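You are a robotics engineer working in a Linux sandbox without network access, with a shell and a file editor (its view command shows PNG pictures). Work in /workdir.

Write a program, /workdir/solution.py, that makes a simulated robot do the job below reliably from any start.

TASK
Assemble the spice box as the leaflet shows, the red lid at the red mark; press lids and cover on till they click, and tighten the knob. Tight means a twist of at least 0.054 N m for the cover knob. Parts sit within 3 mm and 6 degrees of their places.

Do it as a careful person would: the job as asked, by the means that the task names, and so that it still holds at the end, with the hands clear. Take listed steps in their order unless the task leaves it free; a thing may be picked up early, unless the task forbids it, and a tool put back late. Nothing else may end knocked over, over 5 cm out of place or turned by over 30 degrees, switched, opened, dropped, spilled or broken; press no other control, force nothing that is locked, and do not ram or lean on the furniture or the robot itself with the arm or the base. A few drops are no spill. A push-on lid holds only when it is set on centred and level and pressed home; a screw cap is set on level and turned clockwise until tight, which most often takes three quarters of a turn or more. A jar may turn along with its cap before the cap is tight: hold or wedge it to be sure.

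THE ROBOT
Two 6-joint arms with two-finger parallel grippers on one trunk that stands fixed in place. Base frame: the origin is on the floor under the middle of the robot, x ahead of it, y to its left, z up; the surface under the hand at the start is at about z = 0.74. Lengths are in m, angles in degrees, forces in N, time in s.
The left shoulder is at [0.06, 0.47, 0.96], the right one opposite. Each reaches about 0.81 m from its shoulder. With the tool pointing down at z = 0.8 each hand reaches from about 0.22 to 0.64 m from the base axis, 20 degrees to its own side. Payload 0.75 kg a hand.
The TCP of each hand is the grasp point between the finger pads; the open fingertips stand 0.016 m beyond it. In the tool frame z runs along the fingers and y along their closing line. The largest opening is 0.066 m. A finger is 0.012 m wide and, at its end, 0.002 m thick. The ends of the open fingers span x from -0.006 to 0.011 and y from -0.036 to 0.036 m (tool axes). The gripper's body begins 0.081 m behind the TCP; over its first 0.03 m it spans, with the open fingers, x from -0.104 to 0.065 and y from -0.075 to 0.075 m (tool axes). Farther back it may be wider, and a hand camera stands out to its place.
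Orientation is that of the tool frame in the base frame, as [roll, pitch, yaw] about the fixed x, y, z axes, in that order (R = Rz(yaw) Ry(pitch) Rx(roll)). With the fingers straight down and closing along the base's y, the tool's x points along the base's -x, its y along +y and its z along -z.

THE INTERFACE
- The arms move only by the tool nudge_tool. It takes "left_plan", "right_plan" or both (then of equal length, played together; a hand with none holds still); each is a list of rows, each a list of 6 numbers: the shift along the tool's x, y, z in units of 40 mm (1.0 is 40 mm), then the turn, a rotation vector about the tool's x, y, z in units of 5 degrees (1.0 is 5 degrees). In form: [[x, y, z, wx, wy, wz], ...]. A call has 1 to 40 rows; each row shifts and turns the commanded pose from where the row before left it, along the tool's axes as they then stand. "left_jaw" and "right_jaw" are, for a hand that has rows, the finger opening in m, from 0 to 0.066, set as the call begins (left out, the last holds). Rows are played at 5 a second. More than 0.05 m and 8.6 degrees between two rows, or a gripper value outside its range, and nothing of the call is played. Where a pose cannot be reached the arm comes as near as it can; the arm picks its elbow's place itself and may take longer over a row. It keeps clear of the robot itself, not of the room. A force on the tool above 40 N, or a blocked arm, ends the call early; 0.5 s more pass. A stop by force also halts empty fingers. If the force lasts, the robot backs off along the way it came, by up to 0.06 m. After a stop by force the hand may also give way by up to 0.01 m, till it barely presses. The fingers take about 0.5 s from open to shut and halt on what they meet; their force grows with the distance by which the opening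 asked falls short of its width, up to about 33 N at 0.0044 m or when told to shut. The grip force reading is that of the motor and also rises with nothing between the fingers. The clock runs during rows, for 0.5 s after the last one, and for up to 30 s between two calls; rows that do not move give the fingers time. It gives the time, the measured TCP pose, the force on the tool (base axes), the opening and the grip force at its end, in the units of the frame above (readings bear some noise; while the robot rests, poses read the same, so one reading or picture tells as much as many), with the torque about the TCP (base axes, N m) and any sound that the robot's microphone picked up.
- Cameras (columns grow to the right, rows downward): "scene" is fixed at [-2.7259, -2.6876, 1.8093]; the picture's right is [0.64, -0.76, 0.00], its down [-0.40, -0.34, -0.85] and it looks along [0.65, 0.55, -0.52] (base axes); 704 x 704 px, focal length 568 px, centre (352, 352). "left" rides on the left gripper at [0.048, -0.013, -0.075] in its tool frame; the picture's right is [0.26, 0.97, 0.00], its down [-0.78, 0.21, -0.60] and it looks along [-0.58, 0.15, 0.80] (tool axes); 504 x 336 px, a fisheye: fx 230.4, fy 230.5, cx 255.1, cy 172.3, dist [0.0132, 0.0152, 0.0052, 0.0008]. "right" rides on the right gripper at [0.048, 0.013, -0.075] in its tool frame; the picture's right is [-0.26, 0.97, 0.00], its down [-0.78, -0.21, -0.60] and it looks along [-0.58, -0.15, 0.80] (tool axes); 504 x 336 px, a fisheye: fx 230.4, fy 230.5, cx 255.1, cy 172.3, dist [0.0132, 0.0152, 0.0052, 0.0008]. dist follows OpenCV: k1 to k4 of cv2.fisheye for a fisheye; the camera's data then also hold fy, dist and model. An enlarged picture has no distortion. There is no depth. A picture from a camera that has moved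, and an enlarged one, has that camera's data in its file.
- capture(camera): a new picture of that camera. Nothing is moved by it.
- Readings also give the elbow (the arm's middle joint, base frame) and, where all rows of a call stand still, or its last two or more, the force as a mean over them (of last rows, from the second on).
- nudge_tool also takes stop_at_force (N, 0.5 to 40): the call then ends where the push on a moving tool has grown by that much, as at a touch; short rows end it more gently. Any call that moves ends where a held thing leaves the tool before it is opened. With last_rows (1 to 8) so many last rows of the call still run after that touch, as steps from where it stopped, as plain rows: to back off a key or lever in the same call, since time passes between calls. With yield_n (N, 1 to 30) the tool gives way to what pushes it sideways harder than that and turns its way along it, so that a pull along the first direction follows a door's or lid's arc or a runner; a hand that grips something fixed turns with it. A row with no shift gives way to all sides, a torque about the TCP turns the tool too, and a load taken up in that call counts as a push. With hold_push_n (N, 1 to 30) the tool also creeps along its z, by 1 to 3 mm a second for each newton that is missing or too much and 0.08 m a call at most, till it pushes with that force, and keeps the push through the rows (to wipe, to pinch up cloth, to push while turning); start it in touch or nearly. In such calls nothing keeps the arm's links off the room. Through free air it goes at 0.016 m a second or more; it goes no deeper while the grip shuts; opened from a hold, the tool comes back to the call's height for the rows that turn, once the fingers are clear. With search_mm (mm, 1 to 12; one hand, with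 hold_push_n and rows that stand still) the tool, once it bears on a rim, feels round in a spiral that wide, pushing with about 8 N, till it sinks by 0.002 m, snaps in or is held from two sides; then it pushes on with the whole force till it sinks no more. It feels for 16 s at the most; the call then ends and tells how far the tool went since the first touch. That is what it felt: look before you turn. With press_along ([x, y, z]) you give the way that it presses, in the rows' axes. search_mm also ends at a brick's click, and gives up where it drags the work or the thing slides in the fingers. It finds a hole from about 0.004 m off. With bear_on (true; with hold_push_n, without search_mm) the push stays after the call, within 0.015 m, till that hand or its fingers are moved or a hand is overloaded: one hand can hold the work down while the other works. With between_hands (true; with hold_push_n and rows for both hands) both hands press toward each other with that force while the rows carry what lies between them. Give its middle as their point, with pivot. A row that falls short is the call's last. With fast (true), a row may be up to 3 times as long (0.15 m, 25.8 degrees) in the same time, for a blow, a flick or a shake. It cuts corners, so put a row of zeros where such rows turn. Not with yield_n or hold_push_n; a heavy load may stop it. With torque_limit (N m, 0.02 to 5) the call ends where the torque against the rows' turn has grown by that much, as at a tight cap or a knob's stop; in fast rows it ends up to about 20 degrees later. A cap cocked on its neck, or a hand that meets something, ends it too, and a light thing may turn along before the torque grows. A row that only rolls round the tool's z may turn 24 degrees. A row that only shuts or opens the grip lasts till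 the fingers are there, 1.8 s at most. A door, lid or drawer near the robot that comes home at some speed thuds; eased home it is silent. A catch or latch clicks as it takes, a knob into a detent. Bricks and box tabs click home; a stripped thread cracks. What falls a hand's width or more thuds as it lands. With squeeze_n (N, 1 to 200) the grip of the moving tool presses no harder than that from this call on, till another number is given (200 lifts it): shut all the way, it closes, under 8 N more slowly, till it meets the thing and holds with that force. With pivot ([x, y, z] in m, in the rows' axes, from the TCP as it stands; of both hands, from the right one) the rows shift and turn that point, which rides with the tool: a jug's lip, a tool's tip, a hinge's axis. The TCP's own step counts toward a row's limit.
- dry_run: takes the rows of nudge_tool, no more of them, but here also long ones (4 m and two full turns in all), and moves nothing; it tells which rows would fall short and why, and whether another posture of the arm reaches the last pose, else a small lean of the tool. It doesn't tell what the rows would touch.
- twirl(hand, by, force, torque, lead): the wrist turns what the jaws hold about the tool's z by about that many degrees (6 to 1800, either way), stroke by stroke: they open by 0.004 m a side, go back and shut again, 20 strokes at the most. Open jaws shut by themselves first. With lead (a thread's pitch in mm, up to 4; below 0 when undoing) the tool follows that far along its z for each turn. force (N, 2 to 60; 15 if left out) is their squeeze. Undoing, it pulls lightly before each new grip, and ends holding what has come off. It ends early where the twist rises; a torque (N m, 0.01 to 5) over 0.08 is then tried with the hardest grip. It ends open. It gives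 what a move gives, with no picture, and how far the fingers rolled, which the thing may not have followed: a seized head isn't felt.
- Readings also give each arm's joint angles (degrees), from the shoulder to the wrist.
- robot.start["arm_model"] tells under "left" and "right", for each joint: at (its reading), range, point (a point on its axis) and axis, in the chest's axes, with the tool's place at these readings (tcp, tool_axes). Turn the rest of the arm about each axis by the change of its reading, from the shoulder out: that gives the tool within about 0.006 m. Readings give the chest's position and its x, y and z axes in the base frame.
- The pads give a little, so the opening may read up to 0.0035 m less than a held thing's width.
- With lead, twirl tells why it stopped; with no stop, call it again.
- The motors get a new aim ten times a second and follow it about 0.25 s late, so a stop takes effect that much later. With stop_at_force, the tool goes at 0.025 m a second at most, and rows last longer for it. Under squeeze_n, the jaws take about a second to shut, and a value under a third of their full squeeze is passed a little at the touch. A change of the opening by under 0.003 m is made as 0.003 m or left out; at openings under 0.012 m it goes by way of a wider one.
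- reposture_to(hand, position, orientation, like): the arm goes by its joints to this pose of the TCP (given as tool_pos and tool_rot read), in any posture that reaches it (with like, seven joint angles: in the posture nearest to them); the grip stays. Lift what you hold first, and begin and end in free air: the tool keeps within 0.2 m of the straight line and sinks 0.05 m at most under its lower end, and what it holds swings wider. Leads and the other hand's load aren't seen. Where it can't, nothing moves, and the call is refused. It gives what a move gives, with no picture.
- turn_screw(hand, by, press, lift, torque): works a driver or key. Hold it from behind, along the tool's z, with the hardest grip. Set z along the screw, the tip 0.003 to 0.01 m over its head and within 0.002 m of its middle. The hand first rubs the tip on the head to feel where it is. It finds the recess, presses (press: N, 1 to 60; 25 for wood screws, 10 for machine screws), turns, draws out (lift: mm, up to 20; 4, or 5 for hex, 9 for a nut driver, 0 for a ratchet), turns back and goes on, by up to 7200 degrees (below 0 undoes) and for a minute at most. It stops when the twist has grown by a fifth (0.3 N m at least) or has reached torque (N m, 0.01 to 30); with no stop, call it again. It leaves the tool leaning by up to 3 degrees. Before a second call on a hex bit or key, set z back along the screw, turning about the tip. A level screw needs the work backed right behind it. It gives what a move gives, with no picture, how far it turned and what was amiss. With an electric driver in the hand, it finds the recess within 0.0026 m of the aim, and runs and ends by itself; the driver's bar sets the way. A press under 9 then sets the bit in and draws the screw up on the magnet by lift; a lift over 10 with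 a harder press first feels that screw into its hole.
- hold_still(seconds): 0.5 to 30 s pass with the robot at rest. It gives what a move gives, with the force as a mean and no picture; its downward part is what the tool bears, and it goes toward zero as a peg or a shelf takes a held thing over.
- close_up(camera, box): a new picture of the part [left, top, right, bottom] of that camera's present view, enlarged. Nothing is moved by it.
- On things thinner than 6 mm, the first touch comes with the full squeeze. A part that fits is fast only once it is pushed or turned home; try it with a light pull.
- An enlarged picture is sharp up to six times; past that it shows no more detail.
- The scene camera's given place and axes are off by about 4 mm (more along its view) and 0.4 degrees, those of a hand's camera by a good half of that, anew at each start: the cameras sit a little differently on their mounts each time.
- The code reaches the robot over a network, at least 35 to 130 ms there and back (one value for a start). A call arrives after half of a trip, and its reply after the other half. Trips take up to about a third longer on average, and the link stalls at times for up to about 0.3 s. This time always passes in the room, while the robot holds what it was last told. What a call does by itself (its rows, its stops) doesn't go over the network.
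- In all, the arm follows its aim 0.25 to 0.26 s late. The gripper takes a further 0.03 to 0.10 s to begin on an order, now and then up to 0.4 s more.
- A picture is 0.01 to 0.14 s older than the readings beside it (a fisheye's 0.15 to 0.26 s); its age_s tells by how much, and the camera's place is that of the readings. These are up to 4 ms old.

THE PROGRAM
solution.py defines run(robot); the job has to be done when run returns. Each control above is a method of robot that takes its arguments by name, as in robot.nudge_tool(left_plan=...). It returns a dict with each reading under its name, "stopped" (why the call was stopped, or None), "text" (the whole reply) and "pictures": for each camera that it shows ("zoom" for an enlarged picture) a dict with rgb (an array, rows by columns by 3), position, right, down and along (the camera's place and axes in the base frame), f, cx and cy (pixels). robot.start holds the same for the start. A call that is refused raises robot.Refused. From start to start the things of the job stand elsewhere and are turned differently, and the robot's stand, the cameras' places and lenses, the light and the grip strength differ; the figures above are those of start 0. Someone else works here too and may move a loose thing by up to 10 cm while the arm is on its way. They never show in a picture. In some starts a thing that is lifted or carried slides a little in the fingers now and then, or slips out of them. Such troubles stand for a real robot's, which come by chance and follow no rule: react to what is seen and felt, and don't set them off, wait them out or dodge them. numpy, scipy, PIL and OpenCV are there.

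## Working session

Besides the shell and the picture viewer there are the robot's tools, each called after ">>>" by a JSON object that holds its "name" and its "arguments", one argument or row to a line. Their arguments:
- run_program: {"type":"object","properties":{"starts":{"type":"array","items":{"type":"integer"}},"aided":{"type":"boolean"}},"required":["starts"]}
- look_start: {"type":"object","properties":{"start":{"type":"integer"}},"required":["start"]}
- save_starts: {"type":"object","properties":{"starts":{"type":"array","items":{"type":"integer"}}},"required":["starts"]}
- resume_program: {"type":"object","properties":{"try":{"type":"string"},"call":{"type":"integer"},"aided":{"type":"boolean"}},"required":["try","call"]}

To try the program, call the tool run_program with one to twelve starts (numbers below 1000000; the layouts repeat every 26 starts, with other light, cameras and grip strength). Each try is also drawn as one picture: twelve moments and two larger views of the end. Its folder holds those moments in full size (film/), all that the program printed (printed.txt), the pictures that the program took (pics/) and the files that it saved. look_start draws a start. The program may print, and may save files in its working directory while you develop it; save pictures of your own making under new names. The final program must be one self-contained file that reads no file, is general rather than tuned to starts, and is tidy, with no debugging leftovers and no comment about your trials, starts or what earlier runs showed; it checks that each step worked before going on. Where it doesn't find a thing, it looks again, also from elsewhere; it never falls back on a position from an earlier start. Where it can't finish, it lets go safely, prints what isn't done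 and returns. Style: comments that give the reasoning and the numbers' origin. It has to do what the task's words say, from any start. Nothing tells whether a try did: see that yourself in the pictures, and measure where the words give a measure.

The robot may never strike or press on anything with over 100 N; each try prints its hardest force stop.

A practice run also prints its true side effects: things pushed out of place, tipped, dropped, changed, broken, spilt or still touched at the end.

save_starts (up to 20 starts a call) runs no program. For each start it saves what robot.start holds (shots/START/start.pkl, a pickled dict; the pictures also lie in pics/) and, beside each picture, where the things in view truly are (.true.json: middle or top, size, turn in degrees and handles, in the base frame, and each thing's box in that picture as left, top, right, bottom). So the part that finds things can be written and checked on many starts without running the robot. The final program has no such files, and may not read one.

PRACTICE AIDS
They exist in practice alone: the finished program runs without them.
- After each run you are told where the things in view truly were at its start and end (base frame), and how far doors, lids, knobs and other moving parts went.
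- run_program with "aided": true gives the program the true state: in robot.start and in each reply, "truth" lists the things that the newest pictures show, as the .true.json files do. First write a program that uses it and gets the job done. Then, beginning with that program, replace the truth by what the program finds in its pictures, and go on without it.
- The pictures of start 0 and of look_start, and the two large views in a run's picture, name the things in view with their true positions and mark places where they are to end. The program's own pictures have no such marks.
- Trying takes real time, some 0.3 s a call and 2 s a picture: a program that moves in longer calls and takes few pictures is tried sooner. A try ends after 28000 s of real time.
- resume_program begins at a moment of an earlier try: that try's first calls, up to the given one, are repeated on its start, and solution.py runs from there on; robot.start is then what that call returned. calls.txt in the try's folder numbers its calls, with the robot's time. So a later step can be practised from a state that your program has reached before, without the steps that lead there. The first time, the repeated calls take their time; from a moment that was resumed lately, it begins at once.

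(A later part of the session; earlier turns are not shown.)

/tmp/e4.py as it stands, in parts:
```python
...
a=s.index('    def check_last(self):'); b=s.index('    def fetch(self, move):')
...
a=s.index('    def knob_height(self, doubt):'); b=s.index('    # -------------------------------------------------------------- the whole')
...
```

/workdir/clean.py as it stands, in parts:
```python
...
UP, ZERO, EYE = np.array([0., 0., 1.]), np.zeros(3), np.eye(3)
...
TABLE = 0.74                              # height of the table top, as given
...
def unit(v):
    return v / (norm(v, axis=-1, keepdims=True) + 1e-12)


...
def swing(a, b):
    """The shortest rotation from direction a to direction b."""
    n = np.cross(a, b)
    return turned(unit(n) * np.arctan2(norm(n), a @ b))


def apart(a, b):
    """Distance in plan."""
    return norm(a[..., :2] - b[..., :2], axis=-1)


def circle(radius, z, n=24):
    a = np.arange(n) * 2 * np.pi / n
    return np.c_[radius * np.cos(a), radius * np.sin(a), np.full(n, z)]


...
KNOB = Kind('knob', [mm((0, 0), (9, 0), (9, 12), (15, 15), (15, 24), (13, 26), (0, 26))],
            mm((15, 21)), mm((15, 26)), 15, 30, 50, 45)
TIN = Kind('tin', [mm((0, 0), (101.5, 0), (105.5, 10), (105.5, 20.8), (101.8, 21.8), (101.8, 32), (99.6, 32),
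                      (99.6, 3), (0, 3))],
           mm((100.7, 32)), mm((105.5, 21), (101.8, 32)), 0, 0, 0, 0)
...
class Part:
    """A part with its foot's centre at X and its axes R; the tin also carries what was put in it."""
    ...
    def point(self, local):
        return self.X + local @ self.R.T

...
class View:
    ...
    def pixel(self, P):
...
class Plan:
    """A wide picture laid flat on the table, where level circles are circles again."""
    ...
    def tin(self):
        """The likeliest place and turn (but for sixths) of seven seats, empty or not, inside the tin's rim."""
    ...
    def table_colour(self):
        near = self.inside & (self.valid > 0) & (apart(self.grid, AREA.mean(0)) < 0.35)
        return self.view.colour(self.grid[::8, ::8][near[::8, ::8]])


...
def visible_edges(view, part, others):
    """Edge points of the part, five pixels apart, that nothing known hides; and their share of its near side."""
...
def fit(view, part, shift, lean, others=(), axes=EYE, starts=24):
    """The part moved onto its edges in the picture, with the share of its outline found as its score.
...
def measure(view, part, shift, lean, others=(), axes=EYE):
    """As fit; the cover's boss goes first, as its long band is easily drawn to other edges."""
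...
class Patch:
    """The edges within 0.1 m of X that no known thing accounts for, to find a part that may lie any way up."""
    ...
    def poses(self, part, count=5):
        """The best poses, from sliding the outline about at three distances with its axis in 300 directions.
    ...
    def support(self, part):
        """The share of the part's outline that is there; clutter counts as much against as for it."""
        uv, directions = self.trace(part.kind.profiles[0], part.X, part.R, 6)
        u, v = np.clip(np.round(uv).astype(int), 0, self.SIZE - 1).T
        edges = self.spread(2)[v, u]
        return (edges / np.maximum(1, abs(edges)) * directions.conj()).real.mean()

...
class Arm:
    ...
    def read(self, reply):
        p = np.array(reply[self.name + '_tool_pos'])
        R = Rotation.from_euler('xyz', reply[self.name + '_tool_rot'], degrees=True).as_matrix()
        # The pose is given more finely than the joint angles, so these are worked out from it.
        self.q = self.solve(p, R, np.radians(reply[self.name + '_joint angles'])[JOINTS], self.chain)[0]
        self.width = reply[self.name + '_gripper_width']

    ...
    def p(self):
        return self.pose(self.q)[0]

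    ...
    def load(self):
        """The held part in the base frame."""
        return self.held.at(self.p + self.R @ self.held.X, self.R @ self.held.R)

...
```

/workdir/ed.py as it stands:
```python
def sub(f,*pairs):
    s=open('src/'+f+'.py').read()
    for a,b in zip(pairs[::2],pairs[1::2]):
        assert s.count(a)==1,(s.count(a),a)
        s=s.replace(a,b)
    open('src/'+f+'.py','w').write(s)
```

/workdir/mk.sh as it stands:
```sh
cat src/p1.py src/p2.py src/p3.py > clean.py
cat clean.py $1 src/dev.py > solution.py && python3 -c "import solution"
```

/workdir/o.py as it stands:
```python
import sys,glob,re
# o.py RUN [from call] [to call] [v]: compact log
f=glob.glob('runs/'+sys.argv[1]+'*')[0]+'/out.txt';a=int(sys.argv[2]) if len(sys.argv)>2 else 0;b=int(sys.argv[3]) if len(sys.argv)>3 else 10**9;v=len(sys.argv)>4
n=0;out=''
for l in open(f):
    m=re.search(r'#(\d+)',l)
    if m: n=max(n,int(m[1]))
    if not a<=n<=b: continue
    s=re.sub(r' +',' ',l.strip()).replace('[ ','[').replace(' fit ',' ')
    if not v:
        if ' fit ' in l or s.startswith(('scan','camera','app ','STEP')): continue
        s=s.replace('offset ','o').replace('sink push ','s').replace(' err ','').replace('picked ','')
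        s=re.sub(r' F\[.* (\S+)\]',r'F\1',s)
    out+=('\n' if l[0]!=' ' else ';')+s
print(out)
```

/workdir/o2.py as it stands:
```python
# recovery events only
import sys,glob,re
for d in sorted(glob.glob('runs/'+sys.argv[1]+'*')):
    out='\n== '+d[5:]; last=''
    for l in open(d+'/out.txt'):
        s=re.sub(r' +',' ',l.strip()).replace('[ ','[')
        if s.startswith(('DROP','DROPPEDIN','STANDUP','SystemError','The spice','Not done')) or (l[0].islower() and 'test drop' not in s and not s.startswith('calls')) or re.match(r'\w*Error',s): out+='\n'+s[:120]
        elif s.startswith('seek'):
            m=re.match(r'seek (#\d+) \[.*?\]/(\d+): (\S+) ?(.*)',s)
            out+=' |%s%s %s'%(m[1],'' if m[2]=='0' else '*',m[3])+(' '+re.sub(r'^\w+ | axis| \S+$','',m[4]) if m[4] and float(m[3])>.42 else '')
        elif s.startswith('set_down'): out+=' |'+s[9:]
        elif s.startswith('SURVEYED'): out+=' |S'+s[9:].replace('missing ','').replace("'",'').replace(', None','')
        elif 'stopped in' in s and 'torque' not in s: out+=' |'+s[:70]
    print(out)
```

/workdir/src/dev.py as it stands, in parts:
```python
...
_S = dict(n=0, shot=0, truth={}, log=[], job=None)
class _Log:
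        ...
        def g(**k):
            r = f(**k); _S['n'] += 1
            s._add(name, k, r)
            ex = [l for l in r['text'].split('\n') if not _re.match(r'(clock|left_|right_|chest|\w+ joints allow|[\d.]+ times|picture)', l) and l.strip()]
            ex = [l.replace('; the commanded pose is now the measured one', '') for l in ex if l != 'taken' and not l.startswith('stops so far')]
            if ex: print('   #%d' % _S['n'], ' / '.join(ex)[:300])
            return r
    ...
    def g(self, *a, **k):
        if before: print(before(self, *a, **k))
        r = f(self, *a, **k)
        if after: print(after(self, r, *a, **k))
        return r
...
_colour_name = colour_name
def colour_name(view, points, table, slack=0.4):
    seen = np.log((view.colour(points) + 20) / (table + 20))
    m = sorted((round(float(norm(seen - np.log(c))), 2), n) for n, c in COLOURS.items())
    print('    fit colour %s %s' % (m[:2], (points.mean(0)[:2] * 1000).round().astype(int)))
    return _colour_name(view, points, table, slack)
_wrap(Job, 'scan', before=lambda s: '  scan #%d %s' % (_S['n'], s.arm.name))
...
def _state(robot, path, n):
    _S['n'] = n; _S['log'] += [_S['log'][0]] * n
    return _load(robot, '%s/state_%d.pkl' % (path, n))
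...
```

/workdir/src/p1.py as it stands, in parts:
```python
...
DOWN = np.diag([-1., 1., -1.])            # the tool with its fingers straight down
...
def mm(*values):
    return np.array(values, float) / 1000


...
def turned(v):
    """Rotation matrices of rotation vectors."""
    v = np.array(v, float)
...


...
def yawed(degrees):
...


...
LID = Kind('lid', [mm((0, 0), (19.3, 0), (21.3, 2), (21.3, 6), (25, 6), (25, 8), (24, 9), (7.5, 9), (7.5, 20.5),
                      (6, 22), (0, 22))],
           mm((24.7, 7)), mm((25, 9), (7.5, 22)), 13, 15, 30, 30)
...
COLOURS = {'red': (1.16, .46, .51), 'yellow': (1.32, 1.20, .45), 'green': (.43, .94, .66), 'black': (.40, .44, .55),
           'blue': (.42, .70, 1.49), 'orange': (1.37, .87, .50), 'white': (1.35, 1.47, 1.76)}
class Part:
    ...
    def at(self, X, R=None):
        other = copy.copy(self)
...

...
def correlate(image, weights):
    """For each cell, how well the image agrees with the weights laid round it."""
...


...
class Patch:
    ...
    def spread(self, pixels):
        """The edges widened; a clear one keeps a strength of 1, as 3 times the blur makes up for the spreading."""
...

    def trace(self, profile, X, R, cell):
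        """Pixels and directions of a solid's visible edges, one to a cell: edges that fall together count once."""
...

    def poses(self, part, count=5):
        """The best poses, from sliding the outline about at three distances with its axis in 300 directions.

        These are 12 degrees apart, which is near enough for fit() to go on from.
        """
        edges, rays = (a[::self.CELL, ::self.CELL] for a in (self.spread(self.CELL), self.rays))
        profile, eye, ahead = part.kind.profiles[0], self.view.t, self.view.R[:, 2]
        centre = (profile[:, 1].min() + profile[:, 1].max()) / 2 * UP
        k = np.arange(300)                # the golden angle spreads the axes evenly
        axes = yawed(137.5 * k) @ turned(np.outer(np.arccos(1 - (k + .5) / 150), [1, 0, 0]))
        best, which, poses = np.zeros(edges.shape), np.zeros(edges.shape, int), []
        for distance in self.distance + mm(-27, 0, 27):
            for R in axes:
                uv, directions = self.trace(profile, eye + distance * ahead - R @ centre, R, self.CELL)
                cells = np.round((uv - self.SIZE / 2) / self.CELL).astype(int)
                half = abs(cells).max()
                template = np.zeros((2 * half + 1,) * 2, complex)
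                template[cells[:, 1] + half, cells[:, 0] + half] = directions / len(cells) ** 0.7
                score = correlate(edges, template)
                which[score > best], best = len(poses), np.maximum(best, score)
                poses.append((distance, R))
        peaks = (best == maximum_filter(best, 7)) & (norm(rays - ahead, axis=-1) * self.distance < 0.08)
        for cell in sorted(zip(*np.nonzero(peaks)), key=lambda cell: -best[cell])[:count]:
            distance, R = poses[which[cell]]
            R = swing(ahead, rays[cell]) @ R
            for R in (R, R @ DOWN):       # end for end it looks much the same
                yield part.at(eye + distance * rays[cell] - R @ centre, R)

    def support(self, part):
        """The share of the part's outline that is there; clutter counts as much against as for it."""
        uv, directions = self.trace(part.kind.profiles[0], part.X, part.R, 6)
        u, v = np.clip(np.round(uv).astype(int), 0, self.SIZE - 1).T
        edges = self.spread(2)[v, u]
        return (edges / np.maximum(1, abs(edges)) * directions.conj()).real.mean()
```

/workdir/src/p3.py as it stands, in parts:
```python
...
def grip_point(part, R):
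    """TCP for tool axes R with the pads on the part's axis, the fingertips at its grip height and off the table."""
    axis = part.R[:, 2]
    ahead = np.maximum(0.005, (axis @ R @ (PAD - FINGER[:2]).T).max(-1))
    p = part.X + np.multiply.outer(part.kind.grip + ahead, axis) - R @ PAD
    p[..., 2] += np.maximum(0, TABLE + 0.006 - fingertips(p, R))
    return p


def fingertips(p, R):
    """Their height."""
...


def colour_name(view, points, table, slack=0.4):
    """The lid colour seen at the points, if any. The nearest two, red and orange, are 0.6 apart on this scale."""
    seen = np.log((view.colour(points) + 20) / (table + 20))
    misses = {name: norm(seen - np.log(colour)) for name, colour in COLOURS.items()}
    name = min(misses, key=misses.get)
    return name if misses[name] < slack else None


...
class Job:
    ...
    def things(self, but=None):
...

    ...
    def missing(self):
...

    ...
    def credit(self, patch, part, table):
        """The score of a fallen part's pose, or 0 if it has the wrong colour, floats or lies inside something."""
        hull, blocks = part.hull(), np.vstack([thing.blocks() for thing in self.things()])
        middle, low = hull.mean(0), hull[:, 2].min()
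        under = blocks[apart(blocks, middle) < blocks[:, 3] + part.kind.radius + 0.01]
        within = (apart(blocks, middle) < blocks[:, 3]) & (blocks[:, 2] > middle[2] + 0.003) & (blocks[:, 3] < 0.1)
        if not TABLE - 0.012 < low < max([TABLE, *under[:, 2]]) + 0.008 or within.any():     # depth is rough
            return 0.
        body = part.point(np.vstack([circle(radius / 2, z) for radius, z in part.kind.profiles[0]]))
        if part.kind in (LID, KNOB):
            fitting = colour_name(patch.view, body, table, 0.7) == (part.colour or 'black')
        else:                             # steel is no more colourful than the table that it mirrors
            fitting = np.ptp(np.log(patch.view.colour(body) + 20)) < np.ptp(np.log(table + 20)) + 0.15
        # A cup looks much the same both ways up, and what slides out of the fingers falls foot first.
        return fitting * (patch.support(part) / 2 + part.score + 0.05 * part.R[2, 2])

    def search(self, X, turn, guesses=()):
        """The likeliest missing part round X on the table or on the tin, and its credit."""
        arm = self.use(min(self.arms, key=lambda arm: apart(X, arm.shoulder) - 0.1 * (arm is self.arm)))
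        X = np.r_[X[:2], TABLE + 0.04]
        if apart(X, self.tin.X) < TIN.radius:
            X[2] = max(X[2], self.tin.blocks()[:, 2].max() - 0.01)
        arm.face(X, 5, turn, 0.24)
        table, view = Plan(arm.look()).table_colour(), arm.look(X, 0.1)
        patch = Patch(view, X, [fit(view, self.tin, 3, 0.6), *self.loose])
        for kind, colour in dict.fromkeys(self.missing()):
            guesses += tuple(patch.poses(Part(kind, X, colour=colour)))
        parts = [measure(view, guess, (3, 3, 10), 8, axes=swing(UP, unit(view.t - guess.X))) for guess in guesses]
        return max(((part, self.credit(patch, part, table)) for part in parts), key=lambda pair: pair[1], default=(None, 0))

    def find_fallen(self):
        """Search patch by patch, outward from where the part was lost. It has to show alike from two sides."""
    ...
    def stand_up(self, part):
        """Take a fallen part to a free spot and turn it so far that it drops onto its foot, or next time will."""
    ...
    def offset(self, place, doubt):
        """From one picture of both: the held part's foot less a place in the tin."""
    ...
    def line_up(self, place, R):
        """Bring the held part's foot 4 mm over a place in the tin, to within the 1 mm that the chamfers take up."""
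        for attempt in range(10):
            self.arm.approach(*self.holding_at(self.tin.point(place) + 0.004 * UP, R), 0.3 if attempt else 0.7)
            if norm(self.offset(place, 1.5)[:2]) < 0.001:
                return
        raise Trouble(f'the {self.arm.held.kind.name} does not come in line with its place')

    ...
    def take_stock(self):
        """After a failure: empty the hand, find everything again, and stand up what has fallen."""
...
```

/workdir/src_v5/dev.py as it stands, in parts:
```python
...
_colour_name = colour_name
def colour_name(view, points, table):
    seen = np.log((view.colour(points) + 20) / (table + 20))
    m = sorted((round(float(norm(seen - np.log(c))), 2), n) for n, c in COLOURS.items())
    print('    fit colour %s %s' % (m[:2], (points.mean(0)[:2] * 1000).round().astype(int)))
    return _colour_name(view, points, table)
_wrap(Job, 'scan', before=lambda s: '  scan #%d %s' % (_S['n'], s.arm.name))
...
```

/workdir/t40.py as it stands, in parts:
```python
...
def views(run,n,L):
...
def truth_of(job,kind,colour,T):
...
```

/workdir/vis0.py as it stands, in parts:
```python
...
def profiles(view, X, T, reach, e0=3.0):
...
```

```bash
cd /workdir && python3 o2.py 044 | cut -c1-260 | awk '!s[$0]++'; python3 o.py 044_start52 | grep -B1 "does not come in line" | cut -c1-600
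```

```text
== 044_start52 |S#76 []
outer cup 1: the cup does not come in line with its place |left [475.5 221.1 741.1] 20/-0 lean 0 |S#178 []
DROP #214 spice cup from [2.5 2.7 7.3] -> [2 2 11] tilt 0 z [0.744, 0.789] |S#310 [(cup)]
DROPPEDIN #312 True
DROP #387 spice cup from [-1.2 0.6 18.2] -> [2 2 11] tilt 0 z [0.744, 0.789] |S#473 [(cup)]
DROPPEDIN #475 True
DROP #509 black cup lid from [-2.3 -0.7 5.7] -> [2 0 6] tilt 0 z [0.784, 0.806] |S#560 [(lid, black)]
DROPPEDIN #562 True
DROP #688 red cup lid from [-1.5 0.0 22.9] -> [3 1 6] tilt 0 z [0.784, 0.806] |S#736 [(lid, red)]
DROPPEDIN #738 True
DROP #771 clear cover from [-1.4 -1.8 22.8] -> [4 -6 29] tilt 6 z [0.753, 0.853] |S#817 [(cover)]
DROPPEDIN #823 False |#824 0.64 [409 7 816] [2 -10 99] |#827* 0.66 [408 6 818] [3 -9 100]
STANDUP #829 cover [408 6 818] axis [3 -9 100] 0.31 |right [286.5 -190.4 740.0] 10/20 lean 2 |S#857 []
DROP #892 knob unseen |S#939 [(knob)]
DROPPEDIN #945 False |#946 0.66 [436 11 823] [93 15 35] |#949* 0.65 [436 11 824] [92 15 36]
STANDUP #951 knob [436 11 824] axis [92 15 36] 0.42 |right [260.9 -109.5 740.0] 60/70 lean 30 |S#1005 [(knob)]
DROPPEDIN #1011 False |#1012 0.00 |#1015 0.24 |#1018 0.11 |#1021 0.28 |#1024 0.00 |#1027 0.00 |#1030 0.00 |#1034 0.40 |#1038 0.00 |#1041 0.00 |#1045 0.36 |#1049 0.00 |#1052 0.00 |#1055 0.32 |#1059 0.00 |#1063 0.00 |#1066 0.00 |#1070 0.37 |#1074 0.00 |#1077 0.0
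SystemError: gave up searching
== 044_start53 |S#75 []
DROP #89 spice cup from [3.5 -3.4 22.0] -> [1 1 12] tilt 0 z [0.744, 0.789] |S#175 [(cup)]
DROPPEDIN #177 True
DROP #270 spice cup from [-0.3 -0.3 8.3] -> [1 1 11] tilt 0 z [0.744, 0.789] |S#355 [(cup)]
DROPPEDIN #357 True
DROP #435 black cup lid from [1.7 -0.2 24.0] -> [3 3 9] tilt 11 z [0.779, 0.814] |S#487 [(lid, black)]
DROPPEDIN #493 False |#494 0.18 |#497 0.31 |#500 0.00 |#504 0.00 |#508 0.23 |#512 0.00 |#515 0.00 |#519 0.27 |#522 0.00 |#525 0.00 |#529 0.00 |#532 0.00 |#536 0.00 |#540 0.00 |#543 0.00 |#546 0.42 |#549 0.00 |#553 0.39 |#556 0.00 |#559 0.00 |#562 0.00 |#566 0.
== 044_start54 |S#80 []
DROP #134 spice cup from [-2.8 1.2 24.9] -> [1 5 10] tilt 0 z [0.744, 0.789] |S#224 [(cup)]
DROPPEDIN #226 True
DROP #281 spice cup from [-0.7 -2.0 14.0] -> [2 4 10] tilt 0 z [0.744, 0.789] |S#365 [(cup)]
DROPPEDIN #367 True
the black lid: the lid is not to be seen where it was |S#459 []
DROP #473 black cup lid from [-1.9 -2.3 10.9] -> [1 2 10] tilt 0 z [0.784, 0.806] |S#524 [(lid, black)]
DROPPEDIN #526 True
DROP #629 yellow cup lid from [-1.4 1.2 5.0] -> [5 8 6] tilt 22 z [0.777, 0.818] |S#677 [(lid, yellow)]
DROPPEDIN #683 False |#685 0.00 |#688 0.00 |#691 0.00 |#694 0.00 |#697 0.00 |#700 0.00 |#703 0.00 |#706 0.00 |#709 0.00 |#712 0.00 |#716 0.00 |#720 0.00 |#723 0.00 |#726 0.00 |#729 0.00 |#733 0.00 |#737 0.00 |#740 0.00 |#743 0.00 |#747 0.00 |#751 0.00 |#754 0.
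== 044_start58 |S#82 []
DROP #160 spice cup from [-0.3 -1.8 13.7] -> [-3 -5 13] tilt 0 z [0.744, 0.789] |S#253 [(cup)]
DROPPEDIN #255 True
DROP #314 spice cup from [-0.9 3.0 11.4] -> [-3 -5 14] tilt 0 z [0.744, 0.789] |S#408 [(cup)]
DROPPEDIN #410 True
DROP #424 white cup lid from [-2.1 0.6 7.4] -> [-3 -5 8] tilt 0 z [0.784, 0.806] |S#481 [(lid, white)]
DROPPEDIN #483 True
DROP #618 red cup lid from [2.1 -1.0 4.7] -> [1 -6 7] tilt 12 z [0.779, 0.815] |S#665 [(lid, red)]
DROPPEDIN #671 False |#672 0.66 [333 -86 797] [-16 13 98] |#675* 0.72 [334 -86 797] [-16 14 98]
STANDUP #677 red [334 -86 797] axis [-16 14 98] 0.46 |left [275.1 13.6 740.0] 10/0 lean 0 |S#720 []
DROP #752 clear cover from [3.7 2.3 22.0] -> [-1 -4 25] tilt 0 z [0.761, 0.836] |S#798 [(cover)]
DROPPEDIN #800 True
DROP #836 knob unseen |S#881 [(knob)]
DROPPEDIN #887 False |#888 0.87 [454 -97 824] [2 0 -100] |#891* 0.89 [454 -96 824] [0 1 -100]
STANDUP #893 knob [454 -96 824] axis [0 1 -100] 0.58
the knob: there is no way to take up the fallen knob |S#938 [(knob)]
DROPPEDIN #944 False |#945 0.88 [454 -97 824] [2 0 -100] |#948* 0.87 [454 -97 824] [0 1 -100]
STANDUP #950 knob [454 -97 824] axis [0 1 -100] 0.58
the knob: there is no way to take up the fallen knob |S#995 [(knob)]
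DROPPEDIN #1001 False |#1002 0.86 [454 -97 823] [2 0 -100] |#1005* 0.88 [454 -96 824] [0 1 -100]
STANDUP #1007 knob [454 -96 824] axis [0 1 -100] 0.59
the knob: there is no way to take up the fallen knob |S#1052 [(knob)]
DROPPEDIN #1058 False |#1059 0.88 [454 -97 823] [2 0 -100] |#1062* 0.89 [455 -96 824] [0 1 -100]
STANDUP #1064 knob [455 -96 824] axis [0 1 -100] 0.58
the knob: there is no way to take up the fallen knob |S#1109 [(knob)]
DROPPEDIN #1115 False |#1116 0.88 [454 -97 823] [2 0 -100] |#1119* 0.89 [454 -96 824] [1 0 -100]
STANDUP #1121 knob [454 -96 824] axis [1 0 -100] 0.59
the knob: there is no way to take up the fallen knob
Not done: the knob, tightening the knob.
PLAN #95 cup [475 221] left c0.8 20/0;s0[-0.3 -1.0 0.9]F1.7;w47.5 held [17.1 0.2 49.4];o[1.2 -0.6 48.6];o[0.9 3.8 1.9];o[0.4 -1.6 6.9];o[-0.1 1.7 2.9];o[1.0 -0.9 5.9];o[-0.7 1.2 3.2];o[1.1 1.1 7.1];o[0.6 -1.1 4.1];o[1.1 -0.4 3.4];o[-1.1 2.1 0.5];o[0.2 1.5 3.9]
outer cup 1: the cup does not come in line with its place;set_down left [475.5 221.1 741.1] 20/-0 lean 0;s2[-2.1 -1.0 -0.5]F4.0
```

```bash
cd /workdir && python3 t40.py 044_start53:494 044_start54:685 044_start52:1012 2>&1 | cut -c1-400; python3 o.py 044_start52 945 975 | cut -c1-500; grep -A1 "seek #\(494\|685\|1012\)" runs/044_start5[234]/out.txt | grep seek
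```

```text
044_start53:494 ([0.457, 0.002, 0.797], 11) 5s 0.00/0.32/0.22 d86 t174; 0.00/0.48/0.28 d115 t7; 0.00/0.42/0.52 d1 t10; 0.19/0.12/0.17 d9 t163; 0.00/0.28/0.14 d76 t128; 0.00/0.05/0.14 d84 t42; 0.00/0.17/0.14 d72 t61; 0.00/0.24/0.05 d76 t128; 0.00/0.19/0.09 d47 t81; 0.00/0.08/0.08 d65 t101
044_start54:685 ([0.417, -0.095, 0.797], 22) 6s 0.00/0.64/0.44 d3 t22; 0.00/0.16/0.21 d27 t155; 0.00/0.19/0.06 d52 t132; 0.00/0.02/0.08 d64 t56; 0.00/0.23/0.06 d63 t82; 0.00/0.20/0.08 d66 t97; 0.00/0.32/0.13 d51 t164; 0.00/0.14/0.11 d70 t8; 0.00/0.22/0.09 d63 t99; 0.00/0.09/0.10 d67 t71
044_start52:1012 None 4s 0.00/0.63/0.13 dNone t27; 0.00/0.44/0.15 dNone t150; 0.00/0.47/0.11 dNone t77; 0.00/0.23/0.17 dNone t99; 0.00/0.24/0.07 dNone t88; 0.00/0.14/0.06 dNone t93; 0.00/0.30/0.08 dNone t74; 0.00/0.21/0.07 dNone t94; 0.00/0.30/0.19 dNone t81; 0.00/0.17/0.15 dNone t99

DROPPEDIN #945 False
FINDFALLEN #945;seek #946 [406 8]/0: 0.66 knob [436 11 823] axis [93 15 35] 0.45;seek #949 [436 11]/40: 0.65 knob [436 11 824] axis [92 15 36] 0.42
STANDUP #951 knob [436 11 824] axis [92 15 36] 0.42;s0[-0.5 -0.6 0.4]F1.3;w28.4 held [22.2 -0.2 11.9];set_down right [260.9 -109.5 740.0] 60/70 lean 30;s2[-0.7 -1.9 -0.7]F6.1
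SURVEY #966
runs/044_start52/out.txt:  seek #1012 [ 261 -110]/0: 0.00 
runs/044_start53/out.txt:  seek #494 [455   2]/0: 0.18 
runs/044_start54/out.txt:  seek #685 [413 -97]/0: 0.00 
```

View /workdir/v/a.jpg

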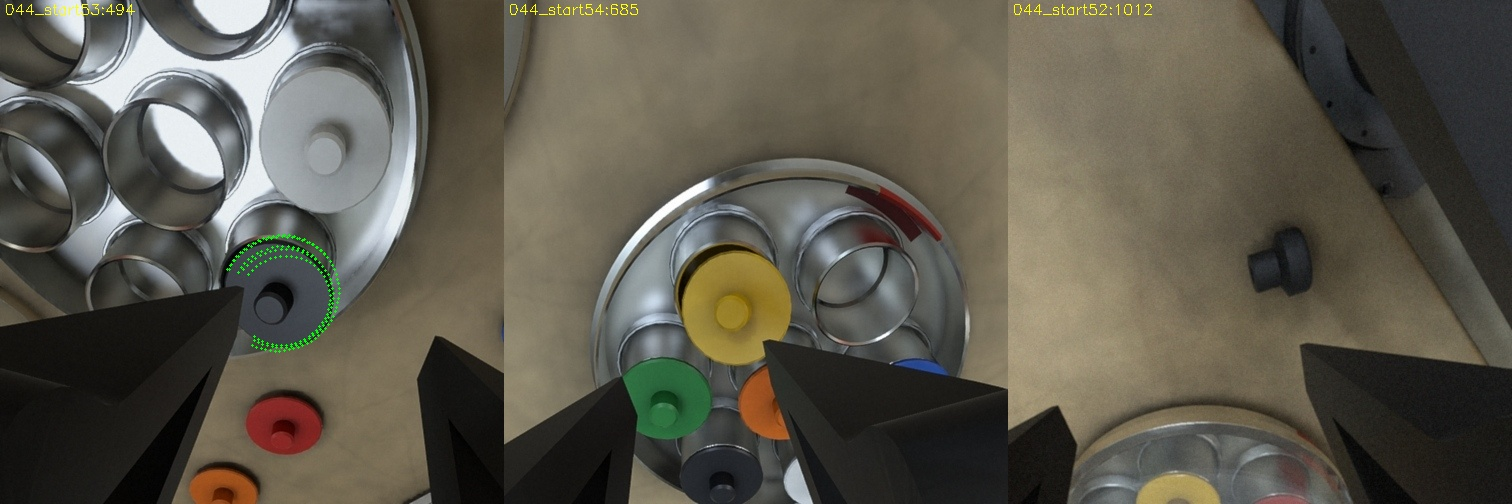

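```bash
cd /workdir && cat > t51.py <<'EOF'
from t40 import *
for run,n in (('044_start53',494),('044_start54',685),('044_start52',1012)):
    L=load('runs/'+run); job,wide,view,T=views(run,n,L)
    X=np.r_[job._X[:2],TABLE+.04]
    if apart(X,job.tin.X)<TIN.radius: X[2]=max(X[2],job.tin.blocks()[:,2].max()-.01)
    with contextlib.redirect_stdout(io.StringIO()):
        table=Plan(wide).table_colour(); tin=fit(view,job.tin,3,.6); patch=Patch(view,X,[tin,*job.loose])
        kind,colour=job.missing()[0]
        ps=[measure(view,g,(3,3,10),8,axes=swing(UP,unit(view.t-g.X))) for g in patch.poses(Part(kind,X,colour=colour),12 if kind is KNOB else 5)]
    print([ (round(p.score,2).item()) for p in ps])
    part=max(ps,key=lambda p:p.score)
    hull, blocks = part.hull(), np.vstack([thing.blocks() for thing in job.things()])
    middle, low = hull.mean(0), hull[:, 2].min()
    within = (apart(blocks, middle) < blocks[:, 3]) & (blocks[:, 2] > middle[2] + 0.003) & (blocks[:, 3] < 0.1)
    body = part.point(np.vstack([circle(radius / 2, z) for radius, z in part.kind.profiles[0]]))
    print(run,middle*1000,low,within.any(),table,patch.view.colour(body),patch.support(part)); colour_name(patch.view,body,table,.7)
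cv2.imwrite('v/a.jpg',np.uint8(np.clip(abs(patch.edges)*255,0,255))[...,None].repeat(3,2)//4*3+patch.view.rgb[:,:,::-1]//4)
EOF
python3 t51.py
```

```text
[0.22, 0.28, 0.52, 0.17, 0.14, 0.14, 0.14, 0.05, 0.09, 0.08]
044_start53 [457.8379   1.6527 796.5644] 0.7837306490005591 False [138.0000 127.0000 103.0000] [64.0000 68.0000 74.0000] 0.4193696099088096
    fit colour [(0.52, 'green'), (0.53, 'black')] [458   2]
[0.44, 0.21, 0.06, 0.08, 0.06, 0.08, 0.13, 0.11, 0.09, 0.1]
044_start54 [418.0821 -99.4355 798.3688] 0.7824419231004073 False [140.0000 133.0000 109.0000] [145.0000 122.0000  41.0000] 0.637130909831744
    fit colour [(0.3, 'orange'), (0.36, 'yellow')] [418 -99]
[0.13, 0.15, 0.11, 0.17, 0.07, 0.06, 0.08, 0.07, 0.19, 0.15, 0.07, 0.07, 0.07, 0.07, 0.08, 0.09, 0.08, 0.07, 0.07, 0.11, 0.07, 0.07, 0.15, 0.13]
044_start52 [ 192.6852 -149.1179  800.0672] 0.7853947534845229 False [142.0000 132.0000 114.0000] [37.0000 37.0000 36.0000] 0.29628512843495347
    fit colour [(0.34, 'black'), (1.05, 'green')] [ 193 -149]
```

View /workdir/v/a.jpg

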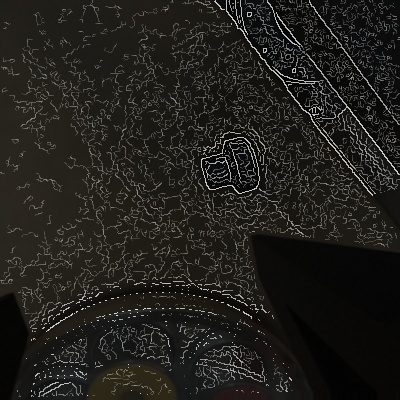

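```bash
cd /workdir && cat > t52.py <<'EOF'
from t40 import *
run,n='044_start52',1012
L=load('runs/'+run); job,wide,view,T=views(run,n,L)
X=np.r_[job._X[:2],TABLE+.04]
with contextlib.redirect_stdout(io.StringIO()):
    tin=fit(view,job.tin,3,.6); patch=Patch(view,X,[tin,*job.loose])
    gs=list(patch.poses(Part(KNOB,X),12))
print(patch.distance,[(patch.view.pixel(g.hull().mean(0)).round().astype(int).tolist(),int(g.hull()[:,2].min()*1000)) for g in gs[::2]])
im=cv2.resize(np.ascontiguousarray(patch.view.rgb[:,:,::-1]),None,fx=2,fy=2)
for g in gs[::2]:
    for uv in patch.view.pixel(visible_edges(patch.view,g,())[0]): cv2.circle(im,np.round(uv*2).astype(int),1,(0,255,0),-1)
cv2.imwrite('v/a.jpg',im)
EOF
python3 t52.py
```

```text
0.24301057078113686 [([234, 165], 760), ([351, 156], 799), ([327, 177], 797), ([281, 66], 781), ([261, 42], 779), ([282, 130], 785), ([306, 99], 787), ([267, 102], 782), ([255, 87], 780), ([222, 43], 775), ([280, 87], 731), ([226, 323], 814)]
```

View /workdir/v/a.jpg

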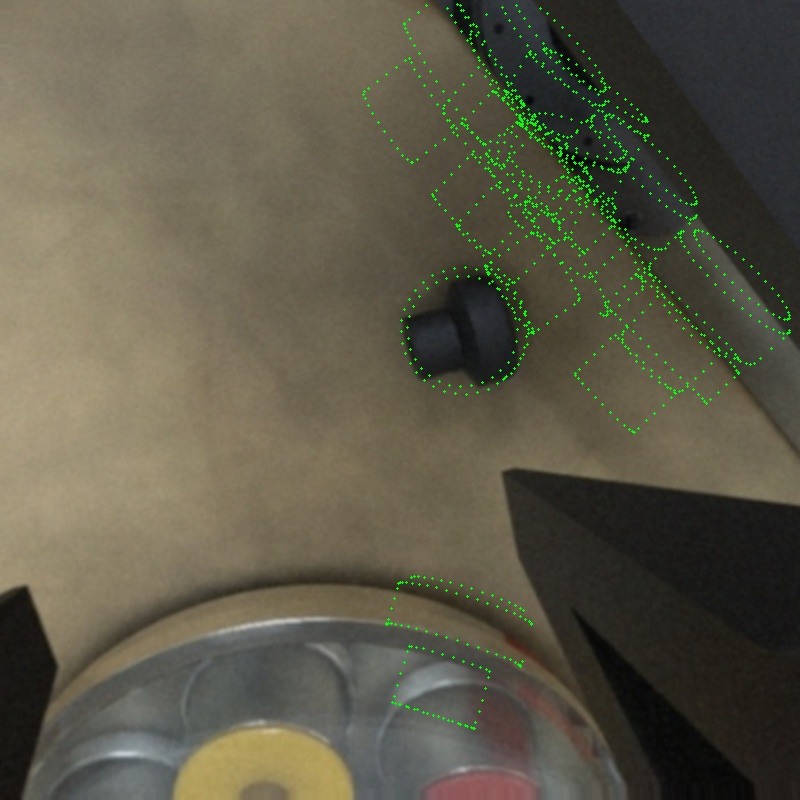

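```bash
cd /workdir && cat > /tmp/c6.py <<'EOF'
from ed import sub
s=open('src/p1.py').read()
a=s.index('    def poses(self, part, count=5):'); b=s.index('    def support(self, part):')
s=s[:a]+'''    def slide(self, part, axes):
        """The three best places for the part with any of these axes, its outline slid about at three distances."""
        edges, rays = (a[::self.CELL, ::self.CELL] for a in (self.spread(self.CELL), self.rays))
        profile, eye, ahead = part.kind.profiles[0], self.view.t, self.view.R[:, 2]
        centre = (profile[:, 1].min() + profile[:, 1].max()) / 2 * UP
        poses = [(distance, R) for distance in self.distance + mm(-27, 0, 27) for R in axes]
        best, which = np.zeros(edges.shape), np.zeros(edges.shape, int)
        for k, (distance, R) in enumerate(poses):
            uv, directions = self.trace(profile, eye + distance * ahead - R @ centre, R, self.CELL)
            cells = np.round((uv - self.SIZE / 2) / self.CELL).astype(int)
            half = abs(cells).max()
            template = np.zeros((2 * half + 1,) * 2, complex)
            template[cells[:, 1] + half, cells[:, 0] + half] = directions / len(cells) ** 0.7
            score = correlate(edges, template)
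            which[score > best], best = k, np.maximum(best, score)
        peaks = (best == maximum_filter(best, 7)) & (norm(rays - ahead, axis=-1) * self.distance < 0.08)
        for cell in sorted(zip(*np.nonzero(peaks)), key=lambda cell: -best[cell])[:3]:
            distance, R = poses[which[cell]]
            R = swing(ahead, rays[cell]) @ R
            for R in (R, R @ DOWN):       # end for end it looks much the same
                yield part.at(eye + distance * rays[cell] - R @ centre, R)

    def poses(self, part):
        """Likely poses, of 300 directions of the axis: 12 degrees apart is near enough for fit() to go on from.

        Side-on, oblique and end-on ones are sought apart, as a plain circle would outdo the others.
        """
        k = np.arange(300)                # the golden angle spreads the axes evenly
        axes = yawed(137.5 * k) @ turned(np.outer(np.arccos(1 - (k + .5) / 150), [1, 0, 0]))
        groups = np.split(axes[np.argsort(abs(axes[:, :, 2] @ self.view.R[:, 2]))], 3)
        return tuple(pose for group in groups for pose in self.slide(part, group))

'''+s[b:]
open('src/p1.py','w').write(s)
sub('p3','''            guesses += tuple(patch.poses(Part(kind, X, colour=colour)))
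''','''            guesses += patch.poses(Part(kind, X, colour=colour))
''','''def colour_name(view, points, table, slack=0.4):
    """The lid colour seen at the points, if any. The nearest two, red and orange, are 0.6 apart on this scale."""
    seen = np.log((view.colour(points) + 20) / (table + 20))
    misses = {name: norm(seen - np.log(colour)) for name, colour in COLOURS.items()}
    name = min(misses, key=misses.get)
    return name if misses[name] < slack else None
''','''def colour_misses(view, points, table):
    """How far the colour at the points is from each lid's; lids in plain light are within 0.2 of their own."""
    seen = np.log((view.colour(points) + 20) / (table + 20))
    return {name: norm(seen - np.log(colour)) for name, colour in COLOURS.items()}


def colour_name(view, points, table):
    misses = colour_misses(view, points, table)
    name = min(misses, key=misses.get)
    return name if misses[name] < 0.4 else None
''','''        if part.kind in (LID, KNOB):
            fitting = colour_name(patch.view, body, table, 0.7) == (part.colour or 'black')
''','''        if part.kind in (LID, KNOB):      # a tipped face catches other light, so the colour may be well off
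            fitting = colour_misses(patch.view, body, table)[part.colour or 'black'] < 0.7
''','''    """TCP for tool axes R with the pads on the part's axis, the fingertips at its grip height and off the table."""
''','''    """TCP for tool axes R: the pads on the part's axis, the fingertips at its grip height and off what it lies on."""
''','''np.maximum(0, TABLE + 0.006 - fingertips(p, R))''','''np.maximum(0, max(TABLE, part.hull()[:, 2].min()) + 0.006 - fingertips(p, R))''',
'''        """Bring the held part's foot 4 mm over a place in the tin, to within the 1 mm that the chamfers take up."""
''','''        """Bring the held part's foot 4 mm over a place in the tin: to 1 mm, or at last to the 2 that chamfers take up."""
''','''            if norm(self.offset(place, 1.5)[:2]) < 0.001:
''','''            if norm(self.offset(place, 1.5)[:2]) < 0.001 + 0.0001 * attempt:
''')
sub('dev','''def colour_name(view, points, table, slack=0.4):''','''def colour_name(view, points, table):''','''_colour_name(view, points, table, slack)''','''_colour_name(view, points, table)''')
EOF
PYTHONPATH=. python3 /tmp/c6.py && sh mk.sh && cat > t47.py <<'EOF'
# replay saved searches in which the part was in the patch
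from t40 import *
import pickle
for run in sorted(glob.glob('runs/0[34]*')):
    ns=sorted(int(f.split('_')[-1][:-4]) for f in glob.glob(run+'/seek_*.pkl'))
    if not ns or run[5:8]<'038' or run[5:8]=='042': continue
    L=load(run); done=0
    for n in ns:
        try: job,wide,view,T=views(run[5:],n,L)
        except Exception as e: continue
        if not job.missing() or isinstance(job._X,str): continue
        os_=[(k,c,truth_of(job,k,c,T)) for k,c in dict.fromkeys(job.missing())]
        os_=[(k,c,o) for k,c,o in os_ if o and apart(np.array(o['centre']),job._X)<.075]
        if (run,n) in (('runs/044_start52',1012),('runs/044_start52',946),('runs/044_start58',888)): os_=[(KNOB,None,dict(centre=np.zeros(3),tilt=0))]
        if not os_: continue
        kind,colour,o=os_[0]
        X=np.r_[job._X[:2],TABLE+.04]
        if apart(X,job.tin.X)<TIN.radius: X[2]=max(X[2],job.tin.blocks()[:,2].max()-.01)
        line='%s:%d %s t%d'%(run[6:8]+run[14:],n,kind.name,o['tilt'])
        with contextlib.redirect_stdout(io.StringIO()):
            table=Plan(wide).table_colour(); tin=fit(view,job.tin,3,.6); patch=Patch(view,X,[tin,*job.loose]); res=[]
            for g in patch.poses(Part(kind,X,colour=colour)):
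                p=measure(view,g,(3,3,10),8,axes=swing(UP,unit(view.t-g.X)))
                t=np.degrees(np.arccos(p.R[2,2]))
                ok=norm((p.hull().max(0)+p.hull().min(0))/2-o['centre'])<.012 and abs(t-o['tilt'])<15
                res.append((job.credit(patch,p,table),ok,t))
        line+=' %.2f/%.2f(%d)'%(max([0]+[c for c,ok,t in res if ok]),*max([(0,0)]+[(c,t) for c,ok,t in res if not ok]))
        print(line,end=' | ',flush=True)
EOF
timeout 575 python3 t47.py
```

```text
3926:233 cup t28 0.84/0.71(161) | 3926:236 cup t28 0.88/0.79(152) | 4026:365 cup t90 0.59/0.45(103) | 4026:368 cup t90 0.69/0.26(39) | 4026:371 cup t90 0.74/0.40(151) | 4131:406 lid t0 0.68/0.27(171) | 4131:409 lid t0 0.78/0.36(179) | 4131:605 lid t0 0.89/0.42(16) | 4131:608 lid t0 0.87/0.32(31) | 4131:714 cover t18 0.00/0.59(17) | 4131:717 cover t18 0.00/0.81(17) | 4134:133 cup t0 0.74/0.61(179) | 4134:136 cup t0 0.78/0.68(179) | 4134:466 lid t180 0.52/0.44(1) | 4134:469 lid t180 0.58/0.45(3) | 4134:514 lid t0 0.00/0.37(51) | 4136:218 cup t0 0.88/0.79(179) | 4136:290 cup t90 0.77/0.39(95) | 4136:293 cup t90 0.86/0.38(99) | 4138:239 cup t75 0.78/0.63(109) | 4138:242 cup t75 0.57/0.58(106) | 4138:301 cup t75 0.72/0.73(104) | 4155:166 cup t28 0.75/0.62(150) | 4155:169 cup t28 0.75/0.61(150) | 4155:234 lid t0 0.93/0.47(176) | 4155:237 lid t0 0.97/0.47(6) | 4155:327 cup t0 0.94/0.74(172) | 4155:330 cup t0 0.93/0.80(179) | 4155:597 cup t75 0.62/0.60(105) | 4155:600 cup t75 0.55/0.50(105) | 4155:646 cup t75 0.72/0.63(106) | 4155:649 cup t75 0.50/0.49(106) | 4155:667 lid t0 1.15/0.38(70) | 4155:670 lid t0 1.04/0.32(168) | 4155:698 lid t0 0.94/0.44(171) | 4452:824 cover t6 0.63/0.36(156) | 4452:827 cover t6 0.00/0.51(136) | 4452:946 knob t0 0.00/0.35(41) | 4452:1012 knob t0 0.00/0.68(96) | 4453:494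 lid t11 0.78/0.19(162) | 4454:685 lid t22 0.81/0.28(21) | 4458:672 lid t12 0.65/0.26(73) | 4458:675 lid t12 0.70/0.22(169) | 4458:888 knob t0 0.00/0.88(179) | 
```

```bash
cd /workdir && cat > /tmp/c7.py <<'EOF'
from ed import sub
sub('p1','''The three best places''','''The four best places''','''key=lambda cell: -best[cell])[:3]:''','''key=lambda cell: -best[cell])[:4]:''',
'''from functools import partial
''','''from functools import partial
from itertools import cycle
''')
sub('p3','''        for X in sorted(patches, key=lambda X: apart(X, self.lost)):
            first, credit = self.search(X, 0)
''','''        turn = next(self.search_turns)
        for X in sorted(patches, key=lambda X: apart(X, self.lost)):
            first, credit = self.search(X, turn)
''','''self.search(middle, 40, (first,))''','''self.search(middle, turn + 40, (first,))''',
'''        self.tight = False

''','''        self.search_turns = cycle((0, -40, -20))      # of the hand, so that no search repeats the last one's views
        self.tight = False

''')
sub('dev','''job.goal = getattr(job, 'goal', None)''','''job.goal = getattr(job, 'goal', None); job.search_turns = getattr(job, 'search_turns', cycle((0, -40, -20)))''')
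EOF
PYTHONPATH=. python3 /tmp/c7.py && python3 -c "
import pickle,itertools,sys;print(sys.version[:6]);pickle.dumps(itertools.cycle((1,2)))" ; cat > mkres.py <<'EOF'
# mkres.py RUN:n ... : e.py that resumes at a FINDFALLEN state, chosen by the first picture's place
import sys,pickle
T={}
for a in sys.argv[1:]:
    r,n=a.split(':'); L=pickle.load(open('runs/%s/log.pkl'%r,'rb'))
    T[(r,int(n))]=[float(x) for x in list(L[int(n)][2]['pictures'].values())[0]['position']]
open('e.py','w').write('''
_T = %r
_search = Job.search
def _se(self, X, turn, g=()):
    _S['searches'] = _S.get('searches', 0) + 1
    if _S['searches'] > 40: raise SystemError('gave up searching')
    return _search(self, X, turn, g)
Job.search = _se
_rounds = Job.rounds
def _r1(self):
    for k, _ in enumerate(_rounds(self)):
        if k == 12 and self.ground: return
        yield
Job.rounds = _r1
def run(robot):
    here = np.array(list(robot.start['pictures'].values())[0]['position'])
    key = min(_T, key=lambda k: norm(here - _T[k]))
    job = _state(robot, *key)
    try:
        job.stand_up(job.find_fallen())
        job.take_stock()
    except Trouble as t: print('trouble', t)
    job.run()
'''%T)
EOF
python3 mkres.py 044_start52:1011 044_start58:887 044_start53:493 044_start54:683 && sh mk.sh e.py
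```

```text
3.13.1
<string>:2: DeprecationWarning: Pickle, copy, and deepcopy support will be removed from itertools in Python 3.14.
```

>>> {"name": "resume_program", "arguments": {
  "try": "044_start58",
  "call": 887,
  "aided": true
}}

```text
start 58: the program ran to its end; ended at 1835 s after 165 calls; force stops 0; side effects: none; picture: runs/045_start58/film.png
truly, at the start (base frame, m): spice tin middle [0.395, -0.09, 0.756], turned -90.0 degrees; spice cup middle [0.337, 0.215, 0.762], turned -89.0 degrees; spice cup middle [0.424, 0.071, 0.762], turned 9.0 degrees; spice cup middle [0.331, 0.096, 0.762], turned -59.0 degrees; spice cup middle [0.453, 0.159, 0.762], turned -28.0 degrees; spice cup middle [0.69, 0.211, 0.762], turned 42.0 degrees; spice cup middle [0.362, 0.285, 0.762], turned -98.0 degrees; spice cup middle [0.557, 0.226, 0.762], turned 79.0 degrees; red cup lid middle [0.562, -0.168, 0.751], turned 54.0 degrees; yellow cup lid middle [0.502, 0.068, 0.751], turned -21.0 degrees; green cup lid middle [0.642, -0.382, 0.751], turned 27.0 degrees; black cup lid middle [0.563, -0.085, 0.751], turned -110.0 degrees; white cup lid middle [0.583, 0.094, 0.751], turned -146.0 degrees; blue cup lid middle [0.555, -0.01, 0.751], turned -90.0 degrees; orange cup lid middle [0.548, -0.255, 0.751], turned 9.0 degrees; clear cover middle [0.38, -0.335, 0.777], turned -90.0 degrees
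truly, at the end (base frame, m): spice tin middle [0.389, -0.093, 0.756], turned -94.0 degrees; spice cup middle [0.426, -0.041, 0.766], turned -139.0 degrees; spice cup middle [0.417, -0.152, 0.766], turned 9.0 degrees; spice cup middle [0.389, -0.094, 0.766], turned -79.0 degrees; spice cup middle [0.353, -0.147, 0.766], turned -108.0 degrees; spice cup middle [0.361, -0.036, 0.766], turned 1.0 degrees; spice cup middle [0.325, -0.089, 0.766], turned -128.0 degrees; spice cup middle [0.453, -0.099, 0.766], turned -2.0 degrees; red cup lid middle [0.325, -0.089, 0.794], turned 76.0 degrees; yellow cup lid middle [0.353, -0.147, 0.794], turned -57.0 degrees; green cup lid middle [0.417, -0.152, 0.794], turned 54.0 degrees; black cup lid middle [0.453, -0.099, 0.794], turned -110.0 degrees; white cup lid middle [0.426, -0.041, 0.794], turned -164.0 degrees; blue cup lid middle [0.361, -0.036, 0.794], turned -102.0 degrees; orange cup lid middle [0.389, -0.094, 0.794], turned 30.0 degrees; clear cover middle [0.389, -0.093, 0.798], turned -81.0 degrees
The spice box is assembled.
calls 1052 cpu 61
```

```bash
cd /workdir; python3 o2.py 045 | cut -c1-300; python3 o.py 045_start58 | tail -4 | grep -o ";h[0-9.]*$"
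```

```text
;h84.2Traceback (most recent call last):
  File "/workdir/o2.py", line 10, in <module>
    out+=' |%s%s %s'%(m[1],'' if m[2]=='0' else '*',m[3])+(' '+re.sub(r'^\w+ | axis| \S+$','',m[4]) if m[4] and float(m[3])>.42 else '')
                      ~^^^
TypeError: 'NoneType' object is not subscriptable
```

>>> {"name": "resume_program", "arguments": {
  "try": "044_start54",
  "call": 683,
  "aided": true
}}

```text
start 54: the program ran to its end; ended at 1597 s after 230 calls; force stops 0; side effects: none; picture: runs/046_start54/film.png
truly, at the start (base frame, m): spice tin middle [0.445, -0.04, 0.756], turned -90.0 degrees; spice cup middle [0.432, 0.329, 0.762], turned 156.0 degrees; spice cup middle [0.35, 0.128, 0.762], turned 11.0 degrees; spice cup middle [0.66, 0.326, 0.762], turned -51.0 degrees; spice cup middle [0.447, 0.141, 0.762], turned -9.0 degrees; spice cup middle [0.525, 0.148, 0.762], turned -95.0 degrees; spice cup middle [0.345, 0.333, 0.762], turned -66.0 degrees; spice cup middle [0.467, 0.247, 0.762], turned -129.0 degrees; red cup lid middle [0.625, -0.123, 0.751], turned -88.0 degrees; yellow cup lid middle [0.644, 0.112, 0.751], turned -12.0 degrees; black cup lid middle [0.641, -0.044, 0.751], turned 46.0 degrees; white cup lid middle [0.553, 0.245, 0.751], turned -80.0 degrees; blue cup lid middle [0.639, 0.04, 0.751], turned -89.0 degrees; orange cup lid middle [0.553, -0.189, 0.751], turned -81.0 degrees; clear cover middle [0.398, -0.32, 0.777], turned -89.0 degrees; cover knob middle [0.621, -0.248, 0.753], turned -40.0 degrees
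truly, at the end (base frame, m): spice tin middle [0.439, -0.049, 0.756], turned -96.0 degrees; spice cup middle [0.374, -0.043, 0.766], turned 123.0 degrees; spice cup middle [0.465, -0.107, 0.766], turned 2.0 degrees; spice cup middle [0.476, 0.003, 0.766], turned -112.0 degrees; spice cup middle [0.439, -0.049, 0.766], turned -28.0 degrees; spice cup middle [0.503, -0.055, 0.766], turned -87.0 degrees; spice cup middle [0.413, 0.009, 0.766], turned -100.0 degrees; spice cup middle [0.401, -0.101, 0.766], turned -134.0 degrees; red cup lid middle [0.374, -0.043, 0.794], turned -74.0 degrees; yellow cup lid middle [0.401, -0.101, 0.794], turned -61.0 degrees; green cup lid middle [0.465, -0.107, 0.794], turned -168.0 degrees; black cup lid middle [0.503, -0.055, 0.794], turned 22.0 degrees; white cup lid middle [0.476, 0.003, 0.794], turned -110.0 degrees; blue cup lid middle [0.413, 0.009, 0.794], turned -143.0 degrees; orange cup lid middle [0.439, -0.049, 0.794], turned -69.0 degrees; clear cover middle [0.439, -0.049, 0.798], turned -71.0 degrees
The spice box is assembled.
calls 913 cpu 76
```

```bash
cd /workdir; sed -i 's|\\]/(\\d+)|\\]/(-?\\d+)|' o2.py; python3 o2.py 045 | cut -c1-300;python3 o2.py 046 | cut -c1-300; python3 o.py 046_start54 | grep -o ";h[0-9.]*$" | tail -1; sh mk.sh; python3 -m pyflakes clean.py 2>&1 | head; awk 'length>120' clean.py | wc -l; awk '{print length}' clean.py | sort -n | tail -1; wc -l clean.py
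```

```text
== 045_start58 |#888 0.90 [454 -97 823] [1 0 -100] |#891* 0.89 [454 -96 824] [0 1 -100]
STANDUP #893 knob [454 -96 824] axis [0 1 -100] 0.59 |left [301.4 69.3 740.0] 60/-70 lean 61 |S#940 [(knob)]
DROPPEDIN #946 False |#948* 0.82 [286 65 751] [-59 -70 40] |#951 0.87 [288 66 750] [-59 -70 40]
STANDUP #953 knob [288 66 750] axis [-59 -70 40] 0.47 |left [417.3 56.0 740.0] 60/-70 lean 1 |S#981 []
The spice box is assembled.

== 046_start54 |#685 0.84 [418 -99 798] [-13 -34 93] |#688* 0.86 [417 -100 798] [-11 -36 93]
STANDUP #690 yellow [417 -100 798] axis [-11 -36 93] 0.48 |right [347.7 -164.4 740.0] -0/0 lean 1 |S#741 [(lid, yellow)]
DROPPEDIN #747 False |#749* 1.07 [347 -166 751] [0 0 100] |#752 1.02 [346 -166 751] [1 0 100]
STANDUP #754 yellow [346 -166 751] axis [1 0 100] 0.49 |right [312.7 32.4 740.0] 10/0 lean 0 |S#784 []
The spice box is assembled.
;h85.1
python3.13: No module named pyflakes
9
125
1536 clean.py
```

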